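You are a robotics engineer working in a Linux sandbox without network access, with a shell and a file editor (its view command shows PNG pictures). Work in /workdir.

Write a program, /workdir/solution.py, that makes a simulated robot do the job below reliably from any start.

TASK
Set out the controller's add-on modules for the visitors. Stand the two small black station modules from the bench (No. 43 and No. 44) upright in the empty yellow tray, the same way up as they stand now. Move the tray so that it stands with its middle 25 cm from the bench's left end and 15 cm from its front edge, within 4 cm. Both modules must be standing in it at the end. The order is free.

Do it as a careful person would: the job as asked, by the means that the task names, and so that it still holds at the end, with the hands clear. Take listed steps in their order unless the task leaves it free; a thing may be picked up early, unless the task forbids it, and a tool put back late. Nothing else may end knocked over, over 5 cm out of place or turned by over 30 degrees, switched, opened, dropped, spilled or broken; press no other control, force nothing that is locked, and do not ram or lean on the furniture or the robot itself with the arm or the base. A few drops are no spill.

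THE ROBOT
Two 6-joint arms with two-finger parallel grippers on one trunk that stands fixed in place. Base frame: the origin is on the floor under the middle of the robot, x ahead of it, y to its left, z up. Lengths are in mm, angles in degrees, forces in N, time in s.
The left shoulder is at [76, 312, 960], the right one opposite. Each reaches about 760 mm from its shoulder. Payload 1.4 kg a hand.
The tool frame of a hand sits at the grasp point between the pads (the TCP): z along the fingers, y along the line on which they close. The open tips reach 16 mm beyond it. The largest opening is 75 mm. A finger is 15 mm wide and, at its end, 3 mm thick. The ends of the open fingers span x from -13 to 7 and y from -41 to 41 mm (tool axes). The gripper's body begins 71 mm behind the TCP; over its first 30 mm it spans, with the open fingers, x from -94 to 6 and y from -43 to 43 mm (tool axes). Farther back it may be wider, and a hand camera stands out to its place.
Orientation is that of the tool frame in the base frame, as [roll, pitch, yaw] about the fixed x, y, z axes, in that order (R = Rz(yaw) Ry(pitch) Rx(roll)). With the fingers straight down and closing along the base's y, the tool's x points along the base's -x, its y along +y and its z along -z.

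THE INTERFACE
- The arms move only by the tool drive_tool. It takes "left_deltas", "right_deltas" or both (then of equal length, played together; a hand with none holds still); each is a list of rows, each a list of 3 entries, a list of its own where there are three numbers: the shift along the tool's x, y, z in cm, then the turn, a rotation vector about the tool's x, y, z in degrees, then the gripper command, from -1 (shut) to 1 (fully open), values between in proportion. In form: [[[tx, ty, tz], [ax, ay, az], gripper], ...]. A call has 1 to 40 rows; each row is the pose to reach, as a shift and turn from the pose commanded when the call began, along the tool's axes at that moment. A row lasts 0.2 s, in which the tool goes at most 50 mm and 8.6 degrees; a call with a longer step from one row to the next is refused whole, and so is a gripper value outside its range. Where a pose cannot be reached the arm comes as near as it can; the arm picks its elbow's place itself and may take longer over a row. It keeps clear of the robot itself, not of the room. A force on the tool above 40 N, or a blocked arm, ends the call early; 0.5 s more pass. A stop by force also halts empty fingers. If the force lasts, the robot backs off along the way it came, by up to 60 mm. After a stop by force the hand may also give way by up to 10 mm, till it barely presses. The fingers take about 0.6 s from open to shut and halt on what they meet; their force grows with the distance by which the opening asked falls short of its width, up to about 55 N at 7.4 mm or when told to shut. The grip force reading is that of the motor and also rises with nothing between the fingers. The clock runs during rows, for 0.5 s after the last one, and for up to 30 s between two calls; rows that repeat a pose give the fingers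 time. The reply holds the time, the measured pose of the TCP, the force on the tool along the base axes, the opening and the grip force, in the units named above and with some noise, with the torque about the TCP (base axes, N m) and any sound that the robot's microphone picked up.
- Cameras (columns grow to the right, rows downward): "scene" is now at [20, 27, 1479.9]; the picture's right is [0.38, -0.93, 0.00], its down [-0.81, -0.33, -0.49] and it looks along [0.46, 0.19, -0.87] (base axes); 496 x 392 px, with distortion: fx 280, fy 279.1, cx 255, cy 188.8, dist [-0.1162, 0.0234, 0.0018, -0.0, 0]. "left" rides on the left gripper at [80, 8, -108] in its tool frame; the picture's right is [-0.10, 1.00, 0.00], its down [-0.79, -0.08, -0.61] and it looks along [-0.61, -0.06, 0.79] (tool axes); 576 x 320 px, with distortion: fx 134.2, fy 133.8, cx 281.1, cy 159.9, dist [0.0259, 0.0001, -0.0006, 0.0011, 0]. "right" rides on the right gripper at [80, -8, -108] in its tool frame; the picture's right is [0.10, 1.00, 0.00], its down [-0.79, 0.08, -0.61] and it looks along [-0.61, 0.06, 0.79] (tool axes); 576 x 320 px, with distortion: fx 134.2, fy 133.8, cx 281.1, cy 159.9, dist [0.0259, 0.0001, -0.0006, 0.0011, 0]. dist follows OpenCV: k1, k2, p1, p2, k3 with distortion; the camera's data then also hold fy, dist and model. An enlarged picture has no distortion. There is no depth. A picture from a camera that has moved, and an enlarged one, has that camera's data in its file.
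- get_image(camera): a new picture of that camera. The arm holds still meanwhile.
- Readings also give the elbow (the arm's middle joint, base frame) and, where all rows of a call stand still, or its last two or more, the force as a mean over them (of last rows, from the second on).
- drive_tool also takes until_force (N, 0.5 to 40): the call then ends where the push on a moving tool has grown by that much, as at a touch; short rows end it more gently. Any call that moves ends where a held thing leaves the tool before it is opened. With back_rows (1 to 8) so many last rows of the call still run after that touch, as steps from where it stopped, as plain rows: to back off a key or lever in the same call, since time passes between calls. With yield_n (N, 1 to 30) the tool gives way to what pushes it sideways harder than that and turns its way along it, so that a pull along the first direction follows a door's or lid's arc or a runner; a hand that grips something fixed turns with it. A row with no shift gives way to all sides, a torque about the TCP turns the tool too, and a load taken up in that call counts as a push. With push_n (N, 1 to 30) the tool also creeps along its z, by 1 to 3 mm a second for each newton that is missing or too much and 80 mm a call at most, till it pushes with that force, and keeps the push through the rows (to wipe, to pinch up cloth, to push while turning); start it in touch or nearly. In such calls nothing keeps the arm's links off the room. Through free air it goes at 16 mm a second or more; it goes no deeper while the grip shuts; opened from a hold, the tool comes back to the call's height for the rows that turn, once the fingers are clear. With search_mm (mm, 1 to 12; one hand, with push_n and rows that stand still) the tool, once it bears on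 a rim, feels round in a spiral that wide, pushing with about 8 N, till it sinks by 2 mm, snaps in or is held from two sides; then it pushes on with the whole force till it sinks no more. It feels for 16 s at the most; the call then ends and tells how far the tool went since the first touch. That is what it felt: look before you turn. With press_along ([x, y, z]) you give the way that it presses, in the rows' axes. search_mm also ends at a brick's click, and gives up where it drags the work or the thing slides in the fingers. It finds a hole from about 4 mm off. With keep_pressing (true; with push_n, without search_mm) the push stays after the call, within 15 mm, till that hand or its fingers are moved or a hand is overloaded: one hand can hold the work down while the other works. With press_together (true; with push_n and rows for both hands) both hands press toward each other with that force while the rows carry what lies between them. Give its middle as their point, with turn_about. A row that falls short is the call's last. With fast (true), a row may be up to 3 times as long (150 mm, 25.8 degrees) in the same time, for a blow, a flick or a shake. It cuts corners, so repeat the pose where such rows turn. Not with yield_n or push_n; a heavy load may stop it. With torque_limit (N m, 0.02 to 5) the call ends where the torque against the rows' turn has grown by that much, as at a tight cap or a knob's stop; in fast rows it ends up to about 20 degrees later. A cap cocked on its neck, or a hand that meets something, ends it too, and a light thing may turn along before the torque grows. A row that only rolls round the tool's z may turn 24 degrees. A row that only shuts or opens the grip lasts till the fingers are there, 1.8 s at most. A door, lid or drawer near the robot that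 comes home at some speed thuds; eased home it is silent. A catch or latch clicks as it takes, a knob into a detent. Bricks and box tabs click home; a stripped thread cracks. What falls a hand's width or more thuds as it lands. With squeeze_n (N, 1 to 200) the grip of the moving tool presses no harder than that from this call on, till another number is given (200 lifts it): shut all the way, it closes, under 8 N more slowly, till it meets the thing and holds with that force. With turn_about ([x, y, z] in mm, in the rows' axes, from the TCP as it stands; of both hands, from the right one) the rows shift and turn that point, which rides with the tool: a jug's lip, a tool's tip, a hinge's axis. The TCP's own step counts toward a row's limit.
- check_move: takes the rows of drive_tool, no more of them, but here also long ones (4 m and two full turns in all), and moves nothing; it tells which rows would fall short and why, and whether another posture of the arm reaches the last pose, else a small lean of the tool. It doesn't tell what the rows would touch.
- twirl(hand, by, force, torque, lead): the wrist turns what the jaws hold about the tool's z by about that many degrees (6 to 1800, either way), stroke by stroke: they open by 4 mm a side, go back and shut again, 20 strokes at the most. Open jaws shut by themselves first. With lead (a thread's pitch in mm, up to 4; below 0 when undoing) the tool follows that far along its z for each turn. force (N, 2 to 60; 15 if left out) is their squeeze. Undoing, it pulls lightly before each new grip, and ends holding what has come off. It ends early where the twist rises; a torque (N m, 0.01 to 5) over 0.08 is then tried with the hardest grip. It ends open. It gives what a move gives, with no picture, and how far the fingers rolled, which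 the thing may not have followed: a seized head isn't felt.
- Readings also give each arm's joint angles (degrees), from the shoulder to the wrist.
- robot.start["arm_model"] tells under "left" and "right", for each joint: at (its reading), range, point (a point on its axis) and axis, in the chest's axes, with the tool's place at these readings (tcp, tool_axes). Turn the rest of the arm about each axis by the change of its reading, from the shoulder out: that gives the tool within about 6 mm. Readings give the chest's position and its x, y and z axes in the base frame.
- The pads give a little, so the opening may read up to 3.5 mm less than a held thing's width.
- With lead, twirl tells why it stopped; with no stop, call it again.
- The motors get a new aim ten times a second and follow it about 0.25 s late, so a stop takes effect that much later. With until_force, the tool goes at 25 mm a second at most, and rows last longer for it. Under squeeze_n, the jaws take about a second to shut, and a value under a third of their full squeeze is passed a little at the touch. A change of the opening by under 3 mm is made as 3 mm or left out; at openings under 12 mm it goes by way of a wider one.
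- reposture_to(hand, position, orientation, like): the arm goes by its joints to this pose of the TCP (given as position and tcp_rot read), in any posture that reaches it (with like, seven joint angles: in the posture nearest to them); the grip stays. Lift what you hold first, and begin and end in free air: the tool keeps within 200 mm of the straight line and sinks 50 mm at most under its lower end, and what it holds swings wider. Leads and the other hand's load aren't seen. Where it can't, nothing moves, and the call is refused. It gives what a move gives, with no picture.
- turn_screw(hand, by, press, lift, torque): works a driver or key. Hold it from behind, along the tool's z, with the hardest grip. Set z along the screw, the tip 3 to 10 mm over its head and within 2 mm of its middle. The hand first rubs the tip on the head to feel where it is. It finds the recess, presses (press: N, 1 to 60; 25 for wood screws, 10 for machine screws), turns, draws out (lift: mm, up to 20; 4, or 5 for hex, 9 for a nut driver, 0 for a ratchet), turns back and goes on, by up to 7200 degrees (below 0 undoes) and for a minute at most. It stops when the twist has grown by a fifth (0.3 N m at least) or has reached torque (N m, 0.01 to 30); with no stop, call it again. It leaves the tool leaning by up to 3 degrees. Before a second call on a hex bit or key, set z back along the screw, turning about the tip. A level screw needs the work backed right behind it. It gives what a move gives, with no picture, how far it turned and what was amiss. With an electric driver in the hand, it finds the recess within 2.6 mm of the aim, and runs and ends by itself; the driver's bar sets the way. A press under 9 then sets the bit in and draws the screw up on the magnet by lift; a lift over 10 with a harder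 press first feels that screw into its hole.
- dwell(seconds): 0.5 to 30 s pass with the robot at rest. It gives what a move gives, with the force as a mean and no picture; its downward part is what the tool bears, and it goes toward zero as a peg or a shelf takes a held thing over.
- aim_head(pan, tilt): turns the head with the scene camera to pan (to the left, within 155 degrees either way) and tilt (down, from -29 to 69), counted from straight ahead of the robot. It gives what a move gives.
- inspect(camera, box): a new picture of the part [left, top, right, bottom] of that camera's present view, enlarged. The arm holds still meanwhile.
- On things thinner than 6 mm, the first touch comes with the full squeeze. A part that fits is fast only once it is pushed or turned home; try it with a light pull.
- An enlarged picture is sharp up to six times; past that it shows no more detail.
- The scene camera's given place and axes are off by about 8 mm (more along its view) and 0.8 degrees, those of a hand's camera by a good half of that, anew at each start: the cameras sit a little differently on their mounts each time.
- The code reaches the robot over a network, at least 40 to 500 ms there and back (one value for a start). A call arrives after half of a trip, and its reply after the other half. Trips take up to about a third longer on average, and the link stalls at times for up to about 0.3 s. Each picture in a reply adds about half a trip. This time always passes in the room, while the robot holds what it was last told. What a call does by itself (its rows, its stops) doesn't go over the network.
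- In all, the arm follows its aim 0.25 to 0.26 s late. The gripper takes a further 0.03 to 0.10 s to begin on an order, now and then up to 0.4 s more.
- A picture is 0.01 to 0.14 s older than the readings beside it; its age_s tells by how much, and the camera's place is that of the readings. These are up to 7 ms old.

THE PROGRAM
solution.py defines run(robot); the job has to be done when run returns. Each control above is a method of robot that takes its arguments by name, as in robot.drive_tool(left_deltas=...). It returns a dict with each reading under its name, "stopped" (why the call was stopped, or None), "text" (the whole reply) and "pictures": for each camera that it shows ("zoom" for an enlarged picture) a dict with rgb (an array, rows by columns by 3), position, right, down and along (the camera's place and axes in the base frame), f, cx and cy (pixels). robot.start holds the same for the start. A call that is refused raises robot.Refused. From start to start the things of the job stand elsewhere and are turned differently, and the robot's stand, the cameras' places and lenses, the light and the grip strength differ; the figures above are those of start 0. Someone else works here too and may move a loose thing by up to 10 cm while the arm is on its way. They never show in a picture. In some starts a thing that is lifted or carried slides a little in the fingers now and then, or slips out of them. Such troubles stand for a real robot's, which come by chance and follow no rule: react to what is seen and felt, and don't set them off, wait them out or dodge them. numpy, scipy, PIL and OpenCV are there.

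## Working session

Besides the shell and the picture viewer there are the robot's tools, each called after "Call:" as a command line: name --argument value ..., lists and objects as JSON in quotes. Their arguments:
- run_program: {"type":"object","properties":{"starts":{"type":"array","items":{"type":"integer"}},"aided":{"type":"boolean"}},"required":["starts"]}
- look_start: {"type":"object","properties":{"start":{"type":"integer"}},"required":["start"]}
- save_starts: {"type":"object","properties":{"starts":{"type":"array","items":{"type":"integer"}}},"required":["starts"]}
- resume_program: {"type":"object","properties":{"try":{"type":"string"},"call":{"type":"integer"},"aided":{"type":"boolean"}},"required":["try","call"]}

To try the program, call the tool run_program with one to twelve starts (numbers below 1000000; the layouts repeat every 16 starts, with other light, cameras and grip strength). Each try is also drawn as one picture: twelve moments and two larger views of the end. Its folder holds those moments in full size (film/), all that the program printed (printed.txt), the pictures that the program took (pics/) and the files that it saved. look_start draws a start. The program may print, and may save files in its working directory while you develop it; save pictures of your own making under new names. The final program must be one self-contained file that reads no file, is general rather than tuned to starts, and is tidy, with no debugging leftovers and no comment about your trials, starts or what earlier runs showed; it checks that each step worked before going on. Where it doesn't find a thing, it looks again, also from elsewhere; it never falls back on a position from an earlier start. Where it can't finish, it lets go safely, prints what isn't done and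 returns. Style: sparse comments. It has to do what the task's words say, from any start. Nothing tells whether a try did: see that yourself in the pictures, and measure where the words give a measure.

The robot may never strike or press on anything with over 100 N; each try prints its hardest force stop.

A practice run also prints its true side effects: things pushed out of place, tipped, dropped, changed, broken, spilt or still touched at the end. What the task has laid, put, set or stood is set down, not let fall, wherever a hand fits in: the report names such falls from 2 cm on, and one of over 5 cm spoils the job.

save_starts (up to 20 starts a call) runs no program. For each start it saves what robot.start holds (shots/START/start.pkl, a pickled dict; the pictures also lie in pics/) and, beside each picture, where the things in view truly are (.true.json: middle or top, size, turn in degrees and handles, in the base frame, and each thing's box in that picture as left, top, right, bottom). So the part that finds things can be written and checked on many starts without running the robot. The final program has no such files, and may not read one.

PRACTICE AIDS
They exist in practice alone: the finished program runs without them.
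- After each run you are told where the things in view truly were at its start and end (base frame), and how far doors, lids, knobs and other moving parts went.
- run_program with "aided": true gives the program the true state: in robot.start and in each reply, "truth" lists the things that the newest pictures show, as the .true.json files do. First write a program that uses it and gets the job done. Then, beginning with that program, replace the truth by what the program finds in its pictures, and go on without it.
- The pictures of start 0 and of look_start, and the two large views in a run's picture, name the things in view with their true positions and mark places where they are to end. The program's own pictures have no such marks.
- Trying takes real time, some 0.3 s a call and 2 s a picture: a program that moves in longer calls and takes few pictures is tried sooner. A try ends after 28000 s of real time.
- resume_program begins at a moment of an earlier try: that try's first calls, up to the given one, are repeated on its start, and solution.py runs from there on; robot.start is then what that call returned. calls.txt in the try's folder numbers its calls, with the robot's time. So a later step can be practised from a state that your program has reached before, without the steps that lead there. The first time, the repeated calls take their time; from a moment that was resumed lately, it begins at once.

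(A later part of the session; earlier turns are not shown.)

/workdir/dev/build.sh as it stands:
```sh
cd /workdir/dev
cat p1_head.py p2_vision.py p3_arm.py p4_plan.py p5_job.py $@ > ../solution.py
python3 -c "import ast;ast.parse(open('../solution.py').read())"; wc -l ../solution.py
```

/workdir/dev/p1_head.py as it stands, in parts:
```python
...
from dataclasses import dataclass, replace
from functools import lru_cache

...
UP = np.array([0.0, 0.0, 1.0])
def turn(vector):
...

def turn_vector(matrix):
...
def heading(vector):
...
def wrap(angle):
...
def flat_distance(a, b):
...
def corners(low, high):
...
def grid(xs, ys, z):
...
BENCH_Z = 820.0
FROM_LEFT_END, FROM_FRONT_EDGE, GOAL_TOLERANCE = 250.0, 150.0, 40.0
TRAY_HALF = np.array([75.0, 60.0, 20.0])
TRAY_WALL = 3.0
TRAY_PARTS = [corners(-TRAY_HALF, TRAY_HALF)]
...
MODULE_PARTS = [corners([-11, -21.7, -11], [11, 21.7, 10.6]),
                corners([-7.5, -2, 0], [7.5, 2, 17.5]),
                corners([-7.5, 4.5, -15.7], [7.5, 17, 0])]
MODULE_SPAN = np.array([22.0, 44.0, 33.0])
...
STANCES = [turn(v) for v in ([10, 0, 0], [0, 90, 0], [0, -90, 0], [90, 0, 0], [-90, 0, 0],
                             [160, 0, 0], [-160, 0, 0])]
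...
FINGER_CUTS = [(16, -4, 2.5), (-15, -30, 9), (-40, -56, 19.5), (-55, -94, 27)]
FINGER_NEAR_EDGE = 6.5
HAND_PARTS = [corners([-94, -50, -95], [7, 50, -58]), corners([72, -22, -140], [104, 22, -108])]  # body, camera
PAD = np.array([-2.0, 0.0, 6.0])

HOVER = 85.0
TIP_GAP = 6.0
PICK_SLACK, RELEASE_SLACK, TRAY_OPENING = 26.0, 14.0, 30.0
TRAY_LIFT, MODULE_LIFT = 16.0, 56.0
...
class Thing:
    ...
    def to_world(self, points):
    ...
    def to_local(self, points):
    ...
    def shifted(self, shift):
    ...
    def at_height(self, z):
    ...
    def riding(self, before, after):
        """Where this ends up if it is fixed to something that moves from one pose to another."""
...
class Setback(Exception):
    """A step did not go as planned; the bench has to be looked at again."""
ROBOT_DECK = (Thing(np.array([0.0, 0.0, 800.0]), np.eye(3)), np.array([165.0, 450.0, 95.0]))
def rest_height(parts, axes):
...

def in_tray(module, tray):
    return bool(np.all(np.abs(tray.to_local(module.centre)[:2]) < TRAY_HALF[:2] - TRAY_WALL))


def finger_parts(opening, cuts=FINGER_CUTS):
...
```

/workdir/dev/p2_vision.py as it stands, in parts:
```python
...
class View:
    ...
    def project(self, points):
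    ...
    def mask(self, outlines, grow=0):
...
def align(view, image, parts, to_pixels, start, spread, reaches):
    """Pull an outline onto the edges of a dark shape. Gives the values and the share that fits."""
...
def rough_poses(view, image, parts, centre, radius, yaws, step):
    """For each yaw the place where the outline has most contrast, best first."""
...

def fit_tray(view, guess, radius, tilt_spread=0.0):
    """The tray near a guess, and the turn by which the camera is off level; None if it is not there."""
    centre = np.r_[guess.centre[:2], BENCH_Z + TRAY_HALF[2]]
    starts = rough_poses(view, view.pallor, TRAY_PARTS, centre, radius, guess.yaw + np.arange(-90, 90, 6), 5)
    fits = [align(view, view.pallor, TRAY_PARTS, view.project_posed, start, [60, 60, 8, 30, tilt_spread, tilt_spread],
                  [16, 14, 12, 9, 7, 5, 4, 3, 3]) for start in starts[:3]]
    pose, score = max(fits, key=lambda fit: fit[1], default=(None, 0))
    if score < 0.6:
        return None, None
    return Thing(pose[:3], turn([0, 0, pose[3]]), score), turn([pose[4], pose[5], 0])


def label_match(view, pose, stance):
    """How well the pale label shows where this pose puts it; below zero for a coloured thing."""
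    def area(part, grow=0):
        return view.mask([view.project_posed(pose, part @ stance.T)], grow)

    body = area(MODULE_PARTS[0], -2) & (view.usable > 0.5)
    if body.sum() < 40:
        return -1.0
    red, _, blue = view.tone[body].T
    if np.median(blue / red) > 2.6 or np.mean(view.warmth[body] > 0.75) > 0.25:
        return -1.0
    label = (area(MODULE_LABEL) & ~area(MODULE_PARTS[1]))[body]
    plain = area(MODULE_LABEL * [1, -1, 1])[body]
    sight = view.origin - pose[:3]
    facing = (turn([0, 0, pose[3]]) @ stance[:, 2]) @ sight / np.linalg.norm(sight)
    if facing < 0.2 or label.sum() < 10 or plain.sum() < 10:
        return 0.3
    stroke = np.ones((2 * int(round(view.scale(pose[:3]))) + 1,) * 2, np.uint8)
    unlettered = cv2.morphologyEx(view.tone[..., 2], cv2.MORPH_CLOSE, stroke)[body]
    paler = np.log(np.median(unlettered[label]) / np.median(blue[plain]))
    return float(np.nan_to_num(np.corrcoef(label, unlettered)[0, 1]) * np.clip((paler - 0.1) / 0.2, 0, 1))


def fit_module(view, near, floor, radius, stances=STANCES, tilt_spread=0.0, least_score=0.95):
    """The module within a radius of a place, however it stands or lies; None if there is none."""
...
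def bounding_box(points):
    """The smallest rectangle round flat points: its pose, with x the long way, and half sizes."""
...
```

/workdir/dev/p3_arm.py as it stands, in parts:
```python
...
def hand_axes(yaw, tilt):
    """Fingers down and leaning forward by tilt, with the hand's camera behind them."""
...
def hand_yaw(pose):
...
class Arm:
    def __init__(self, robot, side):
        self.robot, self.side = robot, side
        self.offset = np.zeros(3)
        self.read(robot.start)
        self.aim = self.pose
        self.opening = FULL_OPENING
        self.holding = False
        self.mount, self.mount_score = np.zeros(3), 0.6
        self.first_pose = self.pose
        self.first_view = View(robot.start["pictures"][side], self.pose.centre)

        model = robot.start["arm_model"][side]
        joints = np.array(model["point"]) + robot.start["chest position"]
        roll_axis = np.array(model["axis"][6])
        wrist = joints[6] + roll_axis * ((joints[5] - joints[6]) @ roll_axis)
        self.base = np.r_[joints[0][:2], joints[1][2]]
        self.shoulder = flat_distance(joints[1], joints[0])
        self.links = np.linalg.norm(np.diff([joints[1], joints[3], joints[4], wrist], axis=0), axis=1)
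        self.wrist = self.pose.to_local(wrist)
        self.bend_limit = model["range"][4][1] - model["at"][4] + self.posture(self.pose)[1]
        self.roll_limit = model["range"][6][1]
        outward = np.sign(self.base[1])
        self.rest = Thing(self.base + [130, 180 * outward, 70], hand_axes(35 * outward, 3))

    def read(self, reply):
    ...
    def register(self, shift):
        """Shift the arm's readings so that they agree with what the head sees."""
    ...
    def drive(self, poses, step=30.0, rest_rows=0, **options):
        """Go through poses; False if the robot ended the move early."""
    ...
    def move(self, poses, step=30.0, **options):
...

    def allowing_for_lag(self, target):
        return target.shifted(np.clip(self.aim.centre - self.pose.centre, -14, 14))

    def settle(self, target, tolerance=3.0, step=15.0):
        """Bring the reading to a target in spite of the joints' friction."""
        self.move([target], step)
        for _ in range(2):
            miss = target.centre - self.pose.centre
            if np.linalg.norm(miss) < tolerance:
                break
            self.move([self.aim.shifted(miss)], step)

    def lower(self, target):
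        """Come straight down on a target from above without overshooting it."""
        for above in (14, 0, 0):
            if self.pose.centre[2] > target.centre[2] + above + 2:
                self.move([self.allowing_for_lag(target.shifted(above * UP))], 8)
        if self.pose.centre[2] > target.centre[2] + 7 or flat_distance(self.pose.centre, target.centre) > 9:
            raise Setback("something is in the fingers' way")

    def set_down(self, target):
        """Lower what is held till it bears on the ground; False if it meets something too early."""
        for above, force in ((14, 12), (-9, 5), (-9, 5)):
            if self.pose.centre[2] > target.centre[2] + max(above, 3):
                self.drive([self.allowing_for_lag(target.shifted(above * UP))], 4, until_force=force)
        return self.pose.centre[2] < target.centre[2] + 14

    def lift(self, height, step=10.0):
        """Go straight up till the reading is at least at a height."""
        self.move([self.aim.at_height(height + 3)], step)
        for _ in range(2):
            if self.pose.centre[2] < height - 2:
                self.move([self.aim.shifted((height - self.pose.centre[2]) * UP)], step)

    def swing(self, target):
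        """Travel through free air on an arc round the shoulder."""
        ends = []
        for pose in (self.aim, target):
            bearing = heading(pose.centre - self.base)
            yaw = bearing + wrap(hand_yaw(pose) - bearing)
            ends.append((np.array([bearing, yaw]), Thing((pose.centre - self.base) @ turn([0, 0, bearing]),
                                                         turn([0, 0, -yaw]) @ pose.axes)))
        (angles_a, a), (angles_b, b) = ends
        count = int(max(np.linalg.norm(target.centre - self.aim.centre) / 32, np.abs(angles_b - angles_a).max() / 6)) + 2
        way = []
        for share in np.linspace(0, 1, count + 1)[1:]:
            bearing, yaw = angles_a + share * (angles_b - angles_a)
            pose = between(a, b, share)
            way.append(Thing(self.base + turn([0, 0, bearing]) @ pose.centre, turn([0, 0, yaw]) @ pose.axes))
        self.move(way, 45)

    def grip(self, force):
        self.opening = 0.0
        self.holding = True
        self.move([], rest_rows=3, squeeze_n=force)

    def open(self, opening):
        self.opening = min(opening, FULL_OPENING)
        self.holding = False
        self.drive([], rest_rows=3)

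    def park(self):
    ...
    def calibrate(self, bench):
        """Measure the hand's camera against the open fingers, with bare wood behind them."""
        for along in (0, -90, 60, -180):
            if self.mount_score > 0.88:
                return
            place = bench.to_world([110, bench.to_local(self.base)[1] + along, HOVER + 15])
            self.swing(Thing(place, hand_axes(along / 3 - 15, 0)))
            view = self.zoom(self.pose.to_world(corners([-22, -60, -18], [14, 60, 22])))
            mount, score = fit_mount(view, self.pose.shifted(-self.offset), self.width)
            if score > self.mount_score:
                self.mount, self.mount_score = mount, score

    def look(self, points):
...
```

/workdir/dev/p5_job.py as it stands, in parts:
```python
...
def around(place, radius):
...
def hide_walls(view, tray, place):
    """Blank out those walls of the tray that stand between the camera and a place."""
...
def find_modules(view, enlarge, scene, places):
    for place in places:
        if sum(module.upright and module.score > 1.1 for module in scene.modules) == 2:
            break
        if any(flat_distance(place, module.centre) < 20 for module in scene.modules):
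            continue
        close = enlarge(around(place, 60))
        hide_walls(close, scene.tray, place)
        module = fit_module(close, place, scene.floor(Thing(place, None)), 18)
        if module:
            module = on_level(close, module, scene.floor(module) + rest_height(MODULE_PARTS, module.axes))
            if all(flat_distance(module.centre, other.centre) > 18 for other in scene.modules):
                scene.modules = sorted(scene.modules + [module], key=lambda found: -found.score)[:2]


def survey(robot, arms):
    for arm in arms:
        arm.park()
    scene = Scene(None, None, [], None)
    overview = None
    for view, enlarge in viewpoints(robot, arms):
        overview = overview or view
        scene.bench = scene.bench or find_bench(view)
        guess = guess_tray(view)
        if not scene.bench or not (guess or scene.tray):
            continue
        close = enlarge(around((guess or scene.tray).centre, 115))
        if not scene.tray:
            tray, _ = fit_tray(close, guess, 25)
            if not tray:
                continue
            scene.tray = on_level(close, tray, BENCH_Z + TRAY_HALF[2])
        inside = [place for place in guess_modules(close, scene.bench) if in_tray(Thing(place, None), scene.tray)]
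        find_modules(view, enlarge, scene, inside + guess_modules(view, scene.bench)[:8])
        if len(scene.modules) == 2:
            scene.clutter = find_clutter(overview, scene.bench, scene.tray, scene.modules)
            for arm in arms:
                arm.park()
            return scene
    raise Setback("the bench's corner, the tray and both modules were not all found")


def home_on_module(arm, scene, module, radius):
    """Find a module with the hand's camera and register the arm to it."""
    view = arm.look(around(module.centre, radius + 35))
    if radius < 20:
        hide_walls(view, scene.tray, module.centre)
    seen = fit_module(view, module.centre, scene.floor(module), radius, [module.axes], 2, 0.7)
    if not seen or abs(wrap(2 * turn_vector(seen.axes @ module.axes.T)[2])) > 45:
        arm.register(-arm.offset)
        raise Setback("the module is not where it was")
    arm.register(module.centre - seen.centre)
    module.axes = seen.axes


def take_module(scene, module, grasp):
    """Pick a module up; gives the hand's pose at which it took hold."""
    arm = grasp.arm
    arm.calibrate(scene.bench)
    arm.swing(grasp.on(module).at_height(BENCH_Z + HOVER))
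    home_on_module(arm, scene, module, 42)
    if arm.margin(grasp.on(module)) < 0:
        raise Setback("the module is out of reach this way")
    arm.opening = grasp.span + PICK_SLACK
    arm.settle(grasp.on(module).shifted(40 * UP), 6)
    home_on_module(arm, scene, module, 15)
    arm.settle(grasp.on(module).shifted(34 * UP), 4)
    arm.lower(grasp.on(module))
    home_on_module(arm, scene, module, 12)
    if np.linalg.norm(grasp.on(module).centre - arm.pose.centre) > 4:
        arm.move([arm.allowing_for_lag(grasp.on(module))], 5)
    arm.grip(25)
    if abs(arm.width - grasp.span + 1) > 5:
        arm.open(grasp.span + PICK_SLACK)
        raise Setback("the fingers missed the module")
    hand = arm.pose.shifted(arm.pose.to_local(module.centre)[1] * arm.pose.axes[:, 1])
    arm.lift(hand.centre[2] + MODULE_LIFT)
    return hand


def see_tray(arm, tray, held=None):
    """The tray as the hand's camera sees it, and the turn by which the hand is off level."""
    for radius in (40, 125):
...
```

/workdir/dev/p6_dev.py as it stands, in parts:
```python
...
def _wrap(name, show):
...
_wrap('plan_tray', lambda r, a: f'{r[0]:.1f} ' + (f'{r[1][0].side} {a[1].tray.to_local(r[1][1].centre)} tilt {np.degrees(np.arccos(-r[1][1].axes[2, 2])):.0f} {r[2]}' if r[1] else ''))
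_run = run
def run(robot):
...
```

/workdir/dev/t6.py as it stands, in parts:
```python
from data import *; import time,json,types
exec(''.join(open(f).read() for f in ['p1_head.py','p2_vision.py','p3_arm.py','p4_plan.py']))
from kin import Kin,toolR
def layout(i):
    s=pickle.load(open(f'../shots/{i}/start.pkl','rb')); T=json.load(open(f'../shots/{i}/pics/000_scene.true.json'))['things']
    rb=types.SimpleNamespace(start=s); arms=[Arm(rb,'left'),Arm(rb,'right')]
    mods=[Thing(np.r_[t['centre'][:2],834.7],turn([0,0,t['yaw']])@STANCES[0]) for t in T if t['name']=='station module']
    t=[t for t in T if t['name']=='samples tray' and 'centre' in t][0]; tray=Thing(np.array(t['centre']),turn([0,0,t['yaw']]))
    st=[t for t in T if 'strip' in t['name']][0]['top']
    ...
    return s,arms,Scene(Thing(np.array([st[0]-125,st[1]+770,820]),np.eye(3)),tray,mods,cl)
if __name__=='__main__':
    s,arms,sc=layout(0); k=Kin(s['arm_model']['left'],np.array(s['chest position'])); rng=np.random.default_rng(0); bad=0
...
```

View /workdir/view/a.png

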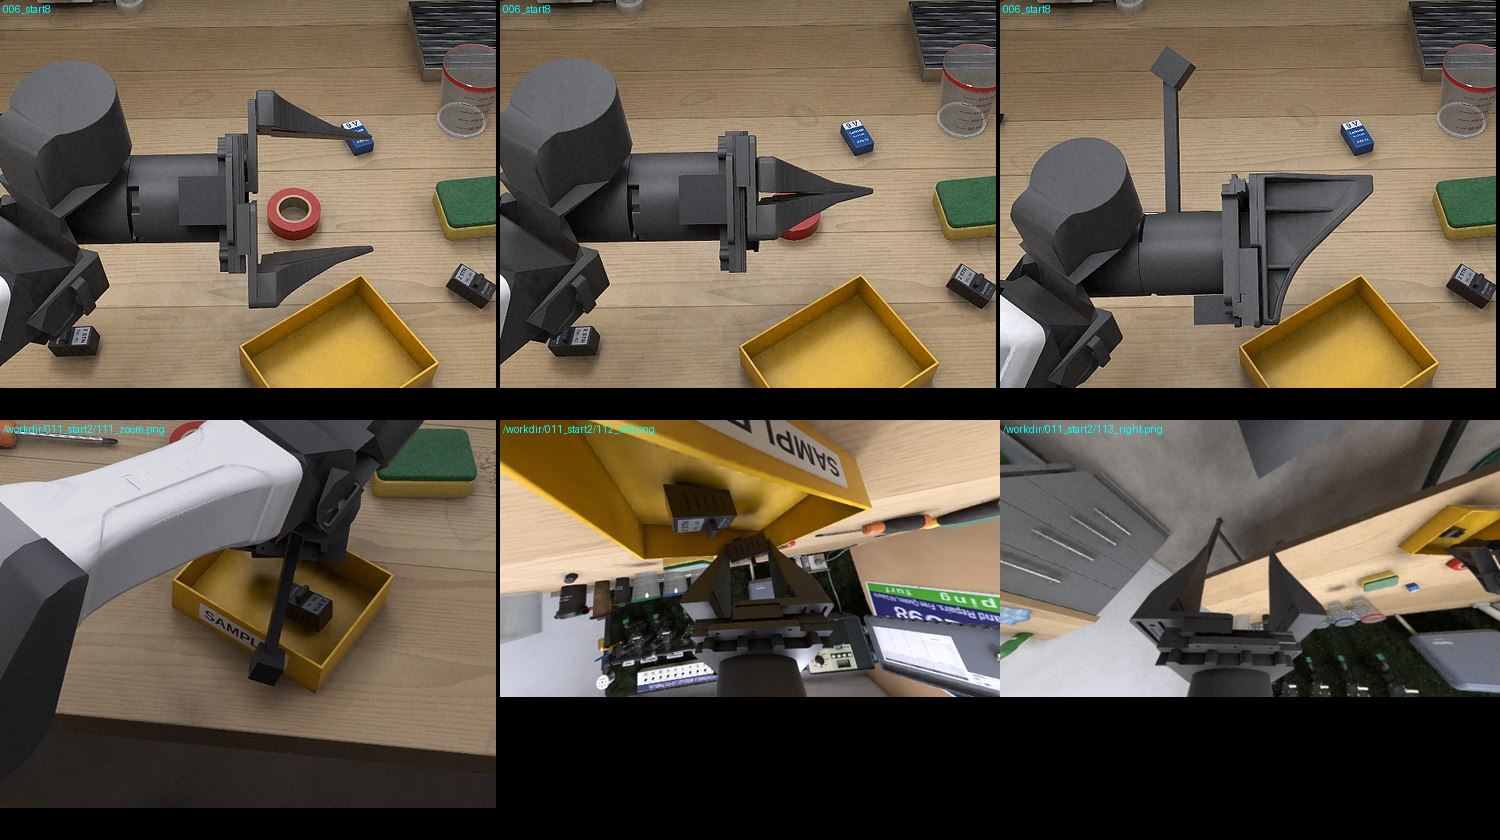

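```bash
cd /workdir/dev; python3 - <<'E'
s=open('p1_head.py').read()
s=s.replace('''HAND_PARTS = [corners([-94, -50, -95], [7, 50, -58]), corners([72, -22, -140], [104, 22, -108])]  # body, camera
''','''# The gripper's body, the camera's stalk and the camera.
HAND_BODY = np.r_[corners([-94, -50, -95], [7, 50, -58]), corners([30, -12, -124], [55, 12, -116]),
                  corners([74, -22, -134], [102, 22, -108]), corners([88, -7, -121], [102, 7, -108])]
''').replace("26.0, 14.0, 30.0","26.0, 16.0, 30.0")
s=s.replace('''def in_tray(module, tray):
    return bool(np.all(np.abs(tray.to_local(module.centre)[:2])''','''def in_tray(place, tray):
    return bool(np.all(np.abs(tray.to_local(place)[:2])''')
open('p1_head.py','w').write(s)

s=open('p2_vision.py').read()
a=s.index('def fit_tray'); b=s.index('def label_match')
s=s[:a]+'''def fit_tray(view, guess, radius, tilt_spread=0.0):
    """The tray near a guess, and the turn by which the camera is off level; None if it is not there."""
    def fit(start):
        pose, fits = align(view, view.pallor, TRAY_PARTS, view.project_posed, start,
                           [60, 60, 8, 30, tilt_spread, tilt_spread], [24, 20, 16, 12, 9, 7, 5, 4, 3, 3])
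        return fits - 0.06 * abs(np.sin(np.radians(pose[3] - guess.yaw))), pose

    centre = np.r_[guess.centre[:2], BENCH_Z + TRAY_HALF[2]]
    starts = rough_poses(view, view.pallor, TRAY_PARTS, centre, radius, guess.yaw + np.arange(-90, 90, 6), 5)[:4]
    starts += [[*place, guess.yaw, 0, 0] for place in centre + grid([-14, 0, 14], [-14, 0, 14], 0).reshape(-1, 3)]
    score, pose = max(map(fit, starts), key=lambda found: found[0])
    if score < 0.65:
        return None, None
    yaw = guess.yaw + wrap(2 * (pose[3] - guess.yaw)) / 2
    return Thing(pose[:3], turn([0, 0, yaw]), score), turn([pose[4], pose[5], 0])


'''+s[b:]
open('p2_vision.py','w').write(s)

s=open('p3_arm.py').read()
a=s.index('    def allowing_for_lag'); b=s.index('    def swing')
s=s[:a]+'''    def allowing_for_lag(self, target):
        return target.shifted(np.clip(self.aim.centre - self.pose.centre, -18, 18))

    def settle(self, target, tolerance=4.0):
        """Bring the reading to a target in spite of the joints' friction."""
        for _ in range(3):
            self.move([self.allowing_for_lag(target)], 15)
            if flat_distance(target.centre, self.pose.centre) < tolerance and abs(target.centre[2] - self.pose.centre[2]) < 7:
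                break

    def lower(self, target):
        """Come straight down on a target from above without overshooting it."""
        for above in (14, 0, 0):
            if self.pose.centre[2] > target.centre[2] + above + 2:
                self.move([self.allowing_for_lag(target.shifted(above * UP))], 8)
            if self.pose.centre[2] > self.aim.centre[2] + 20:
                break
        if self.pose.centre[2] > target.centre[2] + 7 or flat_distance(self.pose.centre, target.centre) > 9:
            raise Setback("something is in the fingers' way")

    def set_down(self, target):
        """Lower what is held till it bears on the ground; False if it meets something too early."""
        for above in (38, 20):
            if self.pose.centre[2] > target.centre[2] + above + 6:
                self.drive([self.allowing_for_lag(target.shifted(above * UP))], 7)
        for force in (5, 6, 7, 8, 9):
            before = self.pose.centre[2]
            self.drive([self.aim.at_height(target.centre[2] - 30)], 4, until_force=force)
            if self.pose.centre[2] > before - 2 or not self.holding:
                break
        return self.pose.centre[2] < target.centre[2] + 18

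    def lift(self, height, step=10.0):
        """Go straight up till the reading is at least at a height."""
        self.move([self.aim.at_height(max(height + 8, self.aim.centre[2]))], step)
        for _ in range(2):
            if self.pose.centre[2] < height - 3:
                self.move([self.aim.shifted((height - self.pose.centre[2]) * UP)], step)

'''+s[b:]
s=s.replace('''            way.append(Thing(self.base + turn([0, 0, bearing]) @ pose.centre, turn([0, 0, yaw]) @ pose.axes))
''','''            pose = Thing(self.base + turn([0, 0, bearing]) @ pose.centre, turn([0, 0, yaw]) @ pose.axes)
            nearer = [pose.shifted(-back * turn([0, 0, bearing])[:, 0]) for back in range(0, 120, 8)]
            way.append(next((near for near in nearer if self.margin(near) > 2), pose))
''')
s=s.replace('''        self.holding = False
        self.mount,''','''        self.held_width = None
        self.mount,''')
s=s.replace('''        self.opening = 0.0
        self.holding = True
        self.move([], rest_rows=3, squeeze_n=force)
''','''        self.opening = 0.0
        self.drive([], rest_rows=3, squeeze_n=force)
        self.held_width = self.width

    @property
    def holding(self):
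        return self.opening == 0 and self.width > max(0.6, 0.3 * self.held_width)
''')
s=s.replace('''        self.holding = False
        self.drive([], rest_rows=3)''','''        self.drive([], rest_rows=3)''')
s=s.replace('''        for along in (0, -90, 60, -180):
            if self.mount_score > 0.88:
                return
            place = bench.to_world([110, bench.to_local(self.base)[1] + along, HOVER + 15])
            self.swing(Thing(place, hand_axes(along / 3 - 15, 0)))
''','''        for along, enough in ((0, 0.8), (-90, 0.75), (60, 0.7), (-180, 0.6)):
            if self.mount_score > enough:
                return
            place = bench.to_world([60, bench.to_local(self.base)[1] + along, HOVER + 10])
            self.swing(Thing(place, hand_axes(along / 3 - 15, 5)))
''').replace("np.zeros(3), 0.6","np.zeros(3), 0.5")
open('p3_arm.py','w').write(s)
E
cat > p4_plan.py <<'E'
# ---------------------------------------------------------------- planning

@dataclass
class Scene:
    bench: Thing
    tray: Thing
    modules: list
    clutter: list

    @property
    def goal(self):
        return self.bench.to_world([FROM_FRONT_EDGE, -FROM_LEFT_END, 0])

    @property
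    def middle(self):
        """A place on the bench that both arms reach well."""
        return self.bench.to_world([95, self.bench.to_local([0, 0, 0])[1], 0])

    @property
    def waiting(self):
        return [module for module in self.modules if not (module.upright and in_tray(module.centre, self.tray))]

    @property
    def tray_placed(self):
        return flat_distance(self.tray.centre, self.goal) < GOAL_TOLERANCE / 2

    def floor(self, place):
        return BENCH_Z + (TRAY_WALL if in_tray(place, self.tray) else 0)

    def solids(self, but):
        return tray_walls(self.tray) + module_boxes([module for module in self.modules if module is not but])

    def with_module(self, module, placed):
        return replace(self, modules=[placed if other is module else other for other in self.modules])

    def with_tray(self, tray, but=None):
        return replace(self, tray=tray, modules=[
            module.riding(self.tray, tray) if module is not but and in_tray(module.centre, self.tray) else module
            for module in self.modules])


@dataclass
class ModuleGrasp:
    arm: Arm
    axis: int
    yaw: float
    tilt: float

    @property
    def span(self):
        return MODULE_SPAN[self.axis]

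    def on(self, module):
        """The hand's pose with the pads across one axis of a module and the tips clear of the ground."""
        yaw = self.yaw + wrap(2 * (heading(module.axes[:, self.axis]) - 90 - self.yaw)) / 2
        axes = hand_axes(yaw, self.tilt)
        centre = module.centre - axes @ PAD
        ground = module.centre[2] - rest_height(MODULE_PARTS, module.axes)
        centre[2] = max(centre[2], ground + TIP_GAP + rest_height(finger_parts(0, FINGER_CUTS[:2]), axes))
        return Thing(centre, axes)


@lru_cache(maxsize=None)
def hand_points(opening):
    """Points on the fingers, the gripper's body and its camera, in the tool frame."""
    zs, fars, thicks = np.array(FINGER_CUTS[::-1], float).T
    points = []
    for z in (16, 10, 4, -2, -8, -15, -23, -32, -42, -55):
        far, thick = np.interp(z, zs, fars), np.interp(z, zs, thicks)
        for x in np.linspace(far, FINGER_NEAR_EDGE, 2 + int(-far / 8)):
            points += [[x, side * (opening / 2 + y), z] for side in (1, -1) for y in (0, thick)]
    return np.r_[points, HAND_BODY]


def clearance(points, boxes):
    """The least gap to some boxes of points that come straight down from above."""
    least = 1000.0
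    for pose, half in boxes:
        local = pose.to_local(points)
        local[:, 2] = np.maximum(local[:, 2], 0)
        beyond = np.abs(local) - half
        least = min(least, (np.linalg.norm(np.maximum(beyond, 0), axis=1) + np.minimum(beyond.max(1), 0)).min())
    return least


def tray_walls(tray):
    walls = []
    for axis, side in itertools.product((0, 1), (1, -1)):
        across = np.eye(3)[axis]
        middle = across * side * (TRAY_HALF - TRAY_WALL / 2)
        walls.append((Thing(tray.to_world(middle), tray.axes), np.where(across, TRAY_WALL / 2, TRAY_HALF)))
    return walls


def module_boxes(modules):
    boxes = []
    for module in modules:
        points = module.to_world(np.concatenate(MODULE_PARTS))
        pose, half = bounding_box(points)
        boxes.append((pose.at_height(BENCH_Z), np.r_[half, points[:, 2].max() - BENCH_Z]))
    return boxes


def nearby(boxes, place, distance):
    return [box for box in boxes if clearance(place[None], [box]) < distance]


def shortfall(value, wanted):
    return max(0.0, 1 - value / wanted) ** 2


def reach_cost(arm, hand):
    margin = arm.margin(hand, hand.at_height(BENCH_Z + HOVER))
    return 6 * shortfall(margin, 45) if margin > 4 else np.inf


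def room_cost(hand, points, solids, clutter):
    headroom = hand.to_world(HAND_BODY)[:, 2].min() - BENCH_Z
    points = hand.to_world(points)
    gap = clearance(points, solids + [ROBOT_DECK])
    if min(gap, headroom) < 3:
        return np.inf
    return 16 * shortfall(gap, 20) + 4 * shortfall(headroom, 16) + min(4 * shortfall(clearance(points, clutter), 14), 12)


def module_grasps(arms, scene, module, tilts):
    """Every way to take a module, cheapest first."""
    solids = scene.solids(but=module)
    level_axes = [axis for axis in range(3) if abs(module.axes[2, axis]) < 0.25]
    found = []
    for arm, axis, side, tilt in itertools.product(arms, level_axes, (90, -90), tilts):
        grasp = ModuleGrasp(arm, axis, heading(module.axes[:, axis]) + side, tilt)
        hand = grasp.on(module)
        cost = reach_cost(arm, hand) + (0, 1.2, 4)[axis] + ((tilt - 15) / 22) ** 2
        if cost < np.inf:
            cost += room_cost(hand, hand_points(grasp.span + PICK_SLACK), solids, scene.clutter)
        if cost < np.inf:
            found.append((cost, grasp))
    return sorted(found, key=lambda item: item[0])


def tray_spots(tray):
    """Places on the tray's floor; the ends of its middle line leave most room for the rest."""
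    return [(abs(abs(x) - 28) / 12 + abs(y) / 12, tray.to_world([x, y, TRAY_WALL - TRAY_HALF[2]]))
            for x in (-28, 28, -38, 38, -14, 14, 0) for y in (0, -18, 18)]


def bench_spots(scene, module, towards):
    """Free places along the bench's front, cheapest near a given place."""
    boxes = [(scene.tray, TRAY_HALF)] + scene.clutter + scene.solids(but=module)
    spots = scene.bench.to_world(grid(np.arange(70, 191, 30), np.arange(-1100, -100, 30), 0).reshape(-1, 3))
    costs = [flat_distance(spot, towards) / 100 + 10 * shortfall(clearance(spot[None], boxes), 80) for spot in spots]
    return [(costs[i], spots[i]) for i in np.argsort(costs)[:16]]


def best_release(scene, module, grasp, hand, spots, pose_cost, pitch=0.0):
    """Where to set a module down, given how it sits in the hand: the cost and the module's pose."""
    pitched = turn(-pitch * hand.axes[:, 1]) @ module.axes
    height = rest_height(MODULE_PARTS, pitched)
    body = np.r_[MODULE_PARTS[0], MODULE_PARTS[0] * [1, 0.33, 1]]
    points = np.r_[hand_points(grasp.span + RELEASE_SLACK), hand.to_local(module.to_world(body))]
    solids = scene.solids(but=module)
    best = (np.inf, None)
    for swing in sorted(range(-170, 181, 10), key=abs):
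        axes = turn([0, 0, swing]) @ pitched
        for spot_cost, spot in spots:
            placed = Thing(spot + height * UP, axes)
            cost = spot_cost + abs(swing) / 150 + pose_cost(placed)
            if cost >= best[0]:
                continue
            target = hand.riding(module, placed)
            cost += reach_cost(grasp.arm, target)
            if cost < best[0]:
                cost += room_cost(target, points, solids, scene.clutter)
            if cost < best[0]:
                best = (cost, placed)
    return best


def release_in_tray(scene, module, grasp, hand):
    return best_release(scene, module, grasp, hand, tray_spots(scene.tray),
                        lambda placed: abs(wrap(4 * (placed.yaw - scene.tray.yaw))) / 200)


def cheapest(grasps, release):
    """The grasp and release that cost least together."""
    best = (np.inf, None, None)
    for cost, grasp in grasps:
        if cost >= best[0]:
            break
        more, placed = release(grasp)
        if cost + more < best[0]:
            best = (cost + more, grasp, placed)
    return best


def plan_into_tray(arms, scene, module):
    return cheapest(module_grasps(arms, scene, module, range(0, 46, 5)),
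                    lambda grasp: release_in_tray(scene, module, grasp, grasp.on(module)))


def plan_on_bench(arms, scene, module, taker, towards):
    """How to put a module elsewhere on the bench, the same way up, so that one arm can take it well."""
    def awkward(placed):
        way = taker.base - placed.centre
        if placed.upright:
            askew = wrap(2 * (heading(placed.axes[:, 1]) - heading(way))) / 2
        else:
            askew = wrap(heading(placed.axes[:, 2]) - heading(way))
        return (askew / 35) ** 2 + (max(0, np.hypot(*way[:2]) - 440) / 40) ** 2

    spots = bench_spots(scene, module, towards)
    return cheapest(module_grasps(arms, scene, module, range(-10, 51, 5)),
                    lambda grasp: best_release(scene, module, grasp, grasp.on(module), spots, awkward))


def settling(axes):
    """How many quarter turns from upright a module comes to rest, and by what angle it tips there."""
    angles = np.degrees(np.arccos(np.clip([stance[2] @ axes[2] for stance in STANCES], -1, 1)))
    return 1 - round(STANCES[angles.argmin()][2, 2]), angles.min()


def plan_righting(arms, scene, module):
    """How to bring a fallen module a quarter turn nearer to upright by pitching the hand."""
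    spots = {arm: bench_spots(scene, module, arm.base + [370, 0, 0]) for arm in arms}

    def release(grasp):
        hand, best = grasp.on(module), (np.inf, None)
        for tilt in (-35, -28, 43, 50):
            turns, angle = settling(turn((grasp.tilt - tilt) * hand.axes[:, 1]) @ module.axes)
            if turns < settling(module.axes)[0] and angle < 23:
                found = best_release(scene, module, grasp, hand, spots[grasp.arm], lambda _: (angle / 6) ** 2, tilt - grasp.tilt)
                best = min(best, found, key=lambda item: item[0])
        return best

    return cheapest(module_grasps(arms, scene, module, (-35, -28, 36, 43, 50)), release)


def tray_way(tray, end, swing, bow, count):
    """Poses of the tray on a bowed way, gentle at both ends."""
    shares = (1 - np.cos(np.linspace(0, np.pi, count + 1)[1:])) / 2
    shift = np.r_[end[:2] - tray.centre[:2], 0]
    return [Thing(tray.centre + s * shift + 4 * s * (1 - s) * bow, turn([0, 0, s * swing]) @ tray.axes) for s in shares]


def tray_grasps(arms, scene):
    """Every way to pinch a wall of the tray, cheapest first."""
    tray, walls = scene.tray, tray_walls(scene.tray)
    found = []
    for index, (wall, _) in enumerate(walls):
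        along = tray.axes[:, 1 - index // 2]
        solids = walls[:index] + walls[index + 1:] + module_boxes(scene.modules)
        for arm, offset, side, tilt in itertools.product(arms, (0, -18, 18, -36, 36), (0, 180), range(0, 46, 5)):
            axes = hand_axes(heading(along) + side, tilt)
            height = BENCH_Z + TRAY_WALL + TIP_GAP + 3 + rest_height(finger_parts(0, FINGER_CUTS[:2]), axes)
            hand = Thing(wall.centre + offset * along - axes @ PAD, axes).at_height(height)
            cost = reach_cost(arm, hand) + (offset / 22) ** 2 + ((tilt - 18) / 25) ** 2 + (0.4 if index < 2 else 0)
            if cost < np.inf:
                cost += room_cost(hand, hand_points(TRAY_OPENING), solids, scene.clutter)
            if cost < np.inf:
                found.append((cost, (arm, hand)))
    return sorted(found, key=lambda item: item[0])


def plan_tray(arms, scene, ends):
    """How to carry the tray to the cheapest of some places: the cost, (arm, grasp) and (end, swing, bow)."""
    tray = scene.tray
    modules = module_boxes([module for module in scene.modules if not in_tray(module.centre, tray)])
    floor = grid(np.linspace(-1, 1, 11) * TRAY_HALF[0], np.linspace(-1, 1, 9) * TRAY_HALF[1], -5).reshape(-1, 3)

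    def gaps(poses, boxes):
        return [clearance(pose.to_world(floor), nearby(boxes, pose.centre, 125)) for pose in poses]

    ways = []
    for (cost, end), swing, bow in itertools.product(ends, range(-120, 121, 15), (0, 35, 70)):
        way = (end, swing, -bow * scene.bench.axes[:, 0])
        poses = tray_way(tray, *way, 8)
        to_modules = gaps(poses, modules)
        if min(to_modules) < min(12, to_modules[0]):
            continue
        crowding = [shortfall(gap, 25) for gap in np.minimum(to_modules, gaps(poses, scene.clutter))]
        overhang = shortfall(min(scene.bench.to_local(pose.centre)[0] for pose in poses[2:]) - 40, 50)
        cost += 2 * sum(crowding) + 6 * crowding[-1] + 8 * overhang + abs(swing) / 120 + bow / 100
        ways.append((cost, way, poses))
    ways.sort(key=lambda item: item[0])

    def carry(grasp):
        arm, hand = grasp
        best = (np.inf, None)
        for cost, way, poses in ways:
            if cost >= min(best[0], 40):
                break
            last = hand.riding(tray, poses[-1])
            cost += reach_cost(arm, last)
            if cost < best[0] and arm.margin(*(hand.riding(tray, pose).shifted(2 * TRAY_LIFT * UP) for pose in poses)) > 10:
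                cost += room_cost(last, hand_points(TRAY_OPENING), modules, scene.clutter)
                if cost < best[0]:
                    best = (cost, way)
        return best

    return cheapest(tray_grasps(arms, scene) if ways else [], carry)


E
python3 - <<'E'
s=open('/workdir/dev/p5_job.py').read()
a=s.index('def home_on_module')
s=s[:a].replace("scene.floor(Thing(place, None))","scene.floor(place)").replace("scene.floor(module)","scene.floor(module.centre)").replace("in_tray(Thing(place, None), scene.tray)","in_tray(place, scene.tray)")
s+='''def home_on_module(arm, scene, module, radius):
    """Find a module with the hand's camera and register the arm to it."""
    view = arm.look(around(module.centre, radius + 35))
    if radius < 20:
        hide_walls(view, scene.tray, module.centre)
    seen = fit_module(view, module.centre, scene.floor(module.centre), radius, [module.axes], 2, 0.7)
    if not seen or abs(wrap(2 * turn_vector(seen.axes @ module.axes.T)[2])) > 45:
        arm.register(-arm.offset)
        raise Setback("the module is not where it was")
    arm.register(module.centre - seen.centre)
    module.axes = turn([0, 0, wrap(2 * turn_vector(seen.axes @ module.axes.T)[2]) / 2]) @ module.axes


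def take_module(scene, module, grasp):
    """Pick a module up; gives the hand's pose at which it took hold."""
    arm = grasp.arm
    arm.calibrate(scene.bench)
    arm.swing(grasp.on(module).at_height(BENCH_Z + HOVER))
    home_on_module(arm, scene, module, 42)
    if arm.margin(grasp.on(module)) < 0:
        raise Setback("the module is out of reach this way")
    arm.opening = grasp.span + PICK_SLACK
    arm.settle(grasp.on(module).shifted(42 * UP), 7)
    home_on_module(arm, scene, module, 15)
    arm.settle(grasp.on(module).shifted(34 * UP))
    arm.lower(grasp.on(module))
    home_on_module(arm, scene, module, 12)
    if np.linalg.norm(grasp.on(module).centre - arm.pose.centre) > 4:
        arm.move([arm.allowing_for_lag(grasp.on(module))], 5)
    arm.grip(25)
    if abs(arm.width - grasp.span) > 6:
        arm.open(grasp.span + PICK_SLACK)
        raise Setback("the fingers missed the module")
    hand = arm.pose.shifted(arm.pose.to_local(module.centre)[1] * arm.pose.axes[:, 1])
    arm.lift(hand.centre[2] + MODULE_LIFT)
    return hand


def see_tray(arm, tray, held=None):
    """The tray as the hand's camera sees it, and the turn by which the hand is off level."""
    for radius in (40, 125):
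        view = arm.look(around(tray.centre, radius + 90))
        if held:
            view.usable[view.mask([view.project(held.to_world(1.35 * np.concatenate(MODULE_PARTS)))], 3)] = 0
        seen, lean = fit_tray(view, tray, radius, 4)
        if seen and (seen.score > 0.8 or radius > 100):
            return seen, lean
    return None, None


def release_module(grasp, target):
    """Set the held module down; False if something is in its way."""
    arm = grasp.arm
    arrived = arm.set_down(target)
    if not arm.holding:
        raise Setback("the module slipped out of the fingers")
    if arrived:
        arm.open(grasp.span + RELEASE_SLACK)
    arm.lift(BENCH_Z + HOVER if arrived else target.centre[2] + MODULE_LIFT)
    return arrived


def release_on_bench(scene, module, grasp, hand, placed):
    """Set the held module down as planned, or else near where it came from."""
    _, back = best_release(scene, module, grasp, hand, bench_spots(scene, module, module.centre), lambda _: 0)
    for pose in filter(None, (placed, back, module)):
        target = hand.riding(module, pose)
        grasp.arm.swing(target.shifted((MODULE_LIFT + 6) * UP))
        if release_module(grasp, target):
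            return
    raise Setback("no free place was found for the module")


def module_onto_bench(scene, module, grasp, placed):
    release_on_bench(scene, module, grasp, take_module(scene, module, grasp), placed)


def module_into_tray(scene, module, grasp, placed):
    arm = grasp.arm
    hand = take_module(scene, module, grasp)
    arm.swing(hand.riding(module, placed).at_height(arm.aim.centre[2] - 3))
    for _ in range(5):
        if not arm.holding:
            raise Setback("the module slipped out of the fingers")
        seen, _ = see_tray(arm, scene.tray, module.riding(hand, arm.pose))
        if not seen:
            break
        placed, scene = placed.riding(scene.tray, seen), scene.with_tray(seen, but=module)
        if reach_cost(arm, hand.riding(module, placed)) == np.inf:
            _, placed = release_in_tray(scene, module, grasp, hand)
            if not placed:
                break
        target = hand.riding(module, placed)
        if flat_distance(target.centre, arm.pose.centre) > 8 or abs(wrap(hand_yaw(target) - hand_yaw(arm.pose))) > 6:
            arm.settle(target.shifted((MODULE_LIFT - TRAY_WALL) * UP))
        elif release_module(grasp, target):
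            return
    release_on_bench(scene, module, grasp, hand, None)
    raise Setback("the module could not be lowered into the tray")


def take_tray(scene, arm, hand):
    tray = scene.tray
    arm.calibrate(scene.bench)
    arm.opening = TRAY_OPENING
    arm.swing(hand.at_height(BENCH_Z + HOVER))
    for height, leeway in ((76, 45), (68, 15)):
        seen, lean = see_tray(arm, tray)
        if not seen or flat_distance(seen.centre, tray.centre) > leeway or abs(wrap(seen.yaw - tray.yaw)) > 15:
            arm.register(-arm.offset)
            raise Setback("the tray is not where it was")
        arm.register(tray.centre - seen.centre)
        pinch = hand.riding(tray, replace(seen, centre=tray.centre))
        along = np.cross(pinch.axes[:, 1], UP)
        pinch.axes = turn(-(turn_vector(lean) @ along) * along) @ pinch.axes
        if arm.margin(pinch) < 0:
            raise Setback("the tray is out of reach this way")
        arm.settle(pinch.at_height(BENCH_Z + height))
    arm.lower(pinch)
    arm.grip(40)
    if not arm.holding or arm.width > 2.5 * TRAY_WALL:
        arm.open(TRAY_OPENING)
        raise Setback("the fingers missed the tray's wall")


def carry_tray(scene, grasp, way):
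    arm, tray = grasp[0], scene.tray
    take_tray(scene, *grasp)
    hand = Thing(arm.pose.centre, arm.aim.axes)
    arm.lift(hand.centre[2] + TRAY_LIFT, 5)
    lifted = hand.at_height(arm.aim.centre[2] - 3)
    count = int(max(flat_distance(way[0], tray.centre) / 12, abs(way[1]) / 3)) + 3
    arm.move([lifted.riding(tray, pose) for pose in tray_way(tray, *way, count)])
    if not arm.set_down(arm.aim.at_height(hand.centre[2] + 3)) or not arm.holding:
        raise Setback("the tray was not set down at its place")
    arm.open(TRAY_OPENING - 8)
    arm.lift(BENCH_Z + HOVER)


def module_step(action, scene, module, plan):
    cost, grasp, placed = plan
    return cost, partial(action, scene, module, grasp, placed), scene.with_module(module, placed)


def tray_step(scene, plan):
    cost, grasp, way = plan
    return cost, partial(carry_tray, scene, grasp, way), way and scene.with_tray(tray_way(scene.tray, *way, 1)[0])


def direct_steps(arms, scene):
    """Steps that each do a part of the job: the cost, the action and the scene after it."""
    for module in scene.waiting:
        yield module_step(module_into_tray, scene, module, plan_into_tray(arms, scene, module))
    if not scene.tray_placed:
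        yield tray_step(scene, plan_tray(arms, scene, [(0, scene.goal), (1.5, scene.goal - 10 * scene.bench.axes[:, 0])]))


def detours(arms, scene):
    """Steps that only bring things within easier reach."""
    taker = min(arms, key=lambda arm: flat_distance(arm.base, scene.tray.centre))
    for module in scene.waiting:
        yield module_step(module_onto_bench, scene, module, plan_on_bench(arms, scene, module, taker, scene.middle))
    ends = [(abs(along) / 60, scene.middle + along * scene.bench.axes[:, 1]) for along in (0, -70, 70)]
    yield tray_step(scene, plan_tray(arms, scene, ends))


def best_course(arms, steps, limit=np.inf):
    """The least cost of finishing the job by way of one of some steps, and that step's action."""
    best = (np.inf, None)
    for cost, action, after in steps:
        if cost < limit and left_to_do(after):
            cost += best_course(arms, direct_steps(arms, after), limit - cost)[0]
        if cost < limit:
            best, limit = (cost, action), cost - 0.3
    return best


def next_action(arms, scene):
    for module in scene.modules:
        if not module.upright:
            arm = min(arms, key=lambda arm: flat_distance(arm.base, module.centre))
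            righting = plan_righting(arms, scene, module)
            laying = plan_on_bench(arms, scene, module, arm, arm.base + [400, 0, 0])
            plan = righting if righting[0] < laying[0] + 18 else laying
            if plan[1]:
                return module_step(module_onto_bench, scene, module, plan)[1]
            raise Setback("no way was found to take hold of the fallen module")
    cost, action = best_course(arms, direct_steps(arms, scene))
    if cost > 12:
        steps = list(detours(arms, scene))
        action = best_course(arms, steps, cost - 5)[1] or action
        if not action:
            cost, action, _ = min(list(direct_steps(arms, scene)) + [(cost + 5, *rest) for cost, *rest in steps], key=lambda step: step[0])
            if cost == np.inf:
                raise Setback("no way was found to reach what is left")
    return action


def let_go(arm):
    if arm.holding:
        arm.set_down(arm.pose.at_height(BENCH_Z + 22))
    if arm.opening == 0:
        arm.open(arm.width + RELEASE_SLACK)


def left_to_do(scene):
    tasks = ["a module does not stand upright in the tray"] * len(scene.waiting)
    return tasks + ([] if scene.tray_placed else ["the tray is not at its place"])


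def run(robot):
    arms = [Arm(robot, "left"), Arm(robot, "right")]
    tasks = ["nothing is done"]
    for _ in range(10):
        try:
            scene = survey(robot, arms)
            tasks = left_to_do(scene)
            if not tasks:
                print("Done.")
                return
            next_action(arms, scene)()
        except (Setback, robot.Refused) as trouble:
            print(f"Looking again: {trouble}.")
            for arm in arms:
                let_go(arm)
    for arm in arms:
        arm.park()
    print("Not done:", "; ".join(tasks))
'''
open('/workdir/dev/p5_job.py','w').write(s)
s=open('/workdir/dev/p1_head.py').read().replace("import lru_cache","import lru_cache, partial"); open('/workdir/dev/p1_head.py','w').write(s)
s=open('/workdir/dev/p6_dev.py').read()
a=s.index("_pm = "); b=s.index("_run = run")
s=s[:a]+'''def _act(r, a=None):
    if r.func is carry_tray:
        sc, (arm, hand), way = r.args
        return f'TRAY {arm.side} {sc.tray.to_local(hand.centre)} tilt {np.degrees(np.arccos(-hand.axes[2, 2])):.0f} to {way[0][:2]} swing {way[1]} bow {way[2][0]:.0f}'
    sc, m, g, p = r.args
    return f'{r.func.__name__} {g.arm.side} ax {g.axis} yaw {g.yaw:.0f} tilt {g.tilt} from {m.centre[:2]} up {m.axes[2]} to {p.centre[:2]} up {p.axes[2]} local {sc.tray.to_local(p.centre)[:2]}'
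_wrap('next_action', _act)
_print = print
def print(*a, **k):
    if 'file' not in k: _print('PRINT', *a, file=_F, flush=True)
    _print(*a, **k)
'''+s[b:]
open('/workdir/dev/p6_dev.py','w').write(s)
E
cat > t8.py <<'E'
from data import *; import time,json,types,sys
src=''.join(open(f).read() for f in ['p1_head.py','p2_vision.py','p3_arm.py','p4_plan.py','p5_job.py']); exec(src)
d=open('p6_dev.py').read(); exec(d[d.index('def _act'):d.index("_wrap('next_action'")])
d=open('t6.py').read(); exec(d[d.index('def layout'):d.index("if __name__")])
def play(arms,sc,n=8,verbose=True):
    for i in range(n):
        if not left_to_do(sc): return i
        t=time.time()
        try: r=next_action(arms,sc)
        except Setback as e:
            if verbose: print('    ',e)
            return -1
        if verbose: print('    ',_act(r).replace(' up [0.  0.2 1. ]',''),f'{time.time()-t:.1f}s')
        sc=sc.with_tray(tray_way(sc.tray,*r.args[2],1)[0]) if r.func is carry_tray else sc.with_module(r.args[1],rest(r.args[3]))
    return -2
def rest(m):
    S=max(STANCES,key=lambda S:S[2]@m.axes[2]); R=Rotation.align_vectors([UP],[m.axes@S[2]])[0].as_matrix()@m.axes
    return Thing(m.centre+UP*(rest_height(MODULE_PARTS,R)-rest_height(MODULE_PARTS,m.axes)),R)
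if __name__=='__main__':
  for i in range(16):
    s,arms,sc=layout(i); t=time.time(); c=best_course(arms,direct_steps(arms,sc))[0]; print(i,round(c,1),f'{time.time()-t:.1f}s')
    if c>7: play(arms,sc)
E
python3 t8.py
```

```text
0 3.7 4.6s
1 4.1 8.7s
2 9.9 6.0s
     module_into_tray left ax 1 yaw -7 tilt 35 from [543. 125.] to [528.2 -25. ] local [-14.   0.] 6.1s
     module_into_tray right ax 1 yaw -13 tilt 20 from [ 460. -287.] to [501.4 -69.6] local [38.  0.] 4.8s
     TRAY left [-73.5 -22.7   9.1] tilt 30 to [540. 340.] swing 0 bow 0 0.2s
3 5.2 9.2s
4 3.5 7.4s
5 3.1 9.6s
6 6.6 9.7s
7 6.5 9.2s
8 3.2 7.1s
9 9.4 5.6s
     module_into_tray left ax 0 yaw -79 tilt 40 from [548. 115.] to [486.3 -77.9] local [28.  0.] 5.9s
     module_into_tray right ax 0 yaw -71 tilt 30 from [ 537. -198.] to [511.7 -28.1] local [-28.   0.] 2.4s
     TRAY left [ 73.5 -23.1   8.8] tilt 35 to [490. 190.] swing 0 bow 0 0.3s
10 18.2 8.2s
     TRAY right [-4.3 58.5  9.2] tilt 25 to [485.   0.] swing 0 bow 0 29.0s
     module_into_tray left ax 0 yaw -64 tilt 30 from [517. 121.] to [476.8 -26.8] local [-28.  -0.] 4.3s
     module_into_tray right ax 0 yaw -39 tilt 35 from [ 448. -230.] to [493.2  26.8] local [28.  0.] 2.9s
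     TRAY left [21.9 58.5  9.3] tilt 20 to [540. 240.] swing 15 bow 0 0.2s
11 4.0 12.8s
12 7.3 5.7s
     module_into_tray left ax 1 yaw -22 tilt 35 from [527.  92.] to [439.9 -99.5] local [-28.   0.] 5.6s
     module_into_tray right ax 0 yaw -21 tilt 10 from [ 462. -256.] to [ 458.1 -152.5] local [28. -0.] 2.4s
     TRAY left [ 12.9 -58.5   8.8] tilt 35 to [490. 190.] swing 0 bow 0 0.4s
13 4.0 9.1s
14 8.0 5.1s
     module_into_tray right ax 0 yaw -8 tilt 30 from [ 467. -274.] to [496.5 -20.7] local [-28.  -0.] 5.1s
     module_into_tray left ax 1 yaw -44 tilt 40 from [579. 105.] to [551.5 -31.3] local [28. -0.] 0.8s
     TRAY left [-5.1 58.5  8.8] tilt 35 to [540. 340.] swing 0 bow 0 0.2s
15 4.7 10.9s
```

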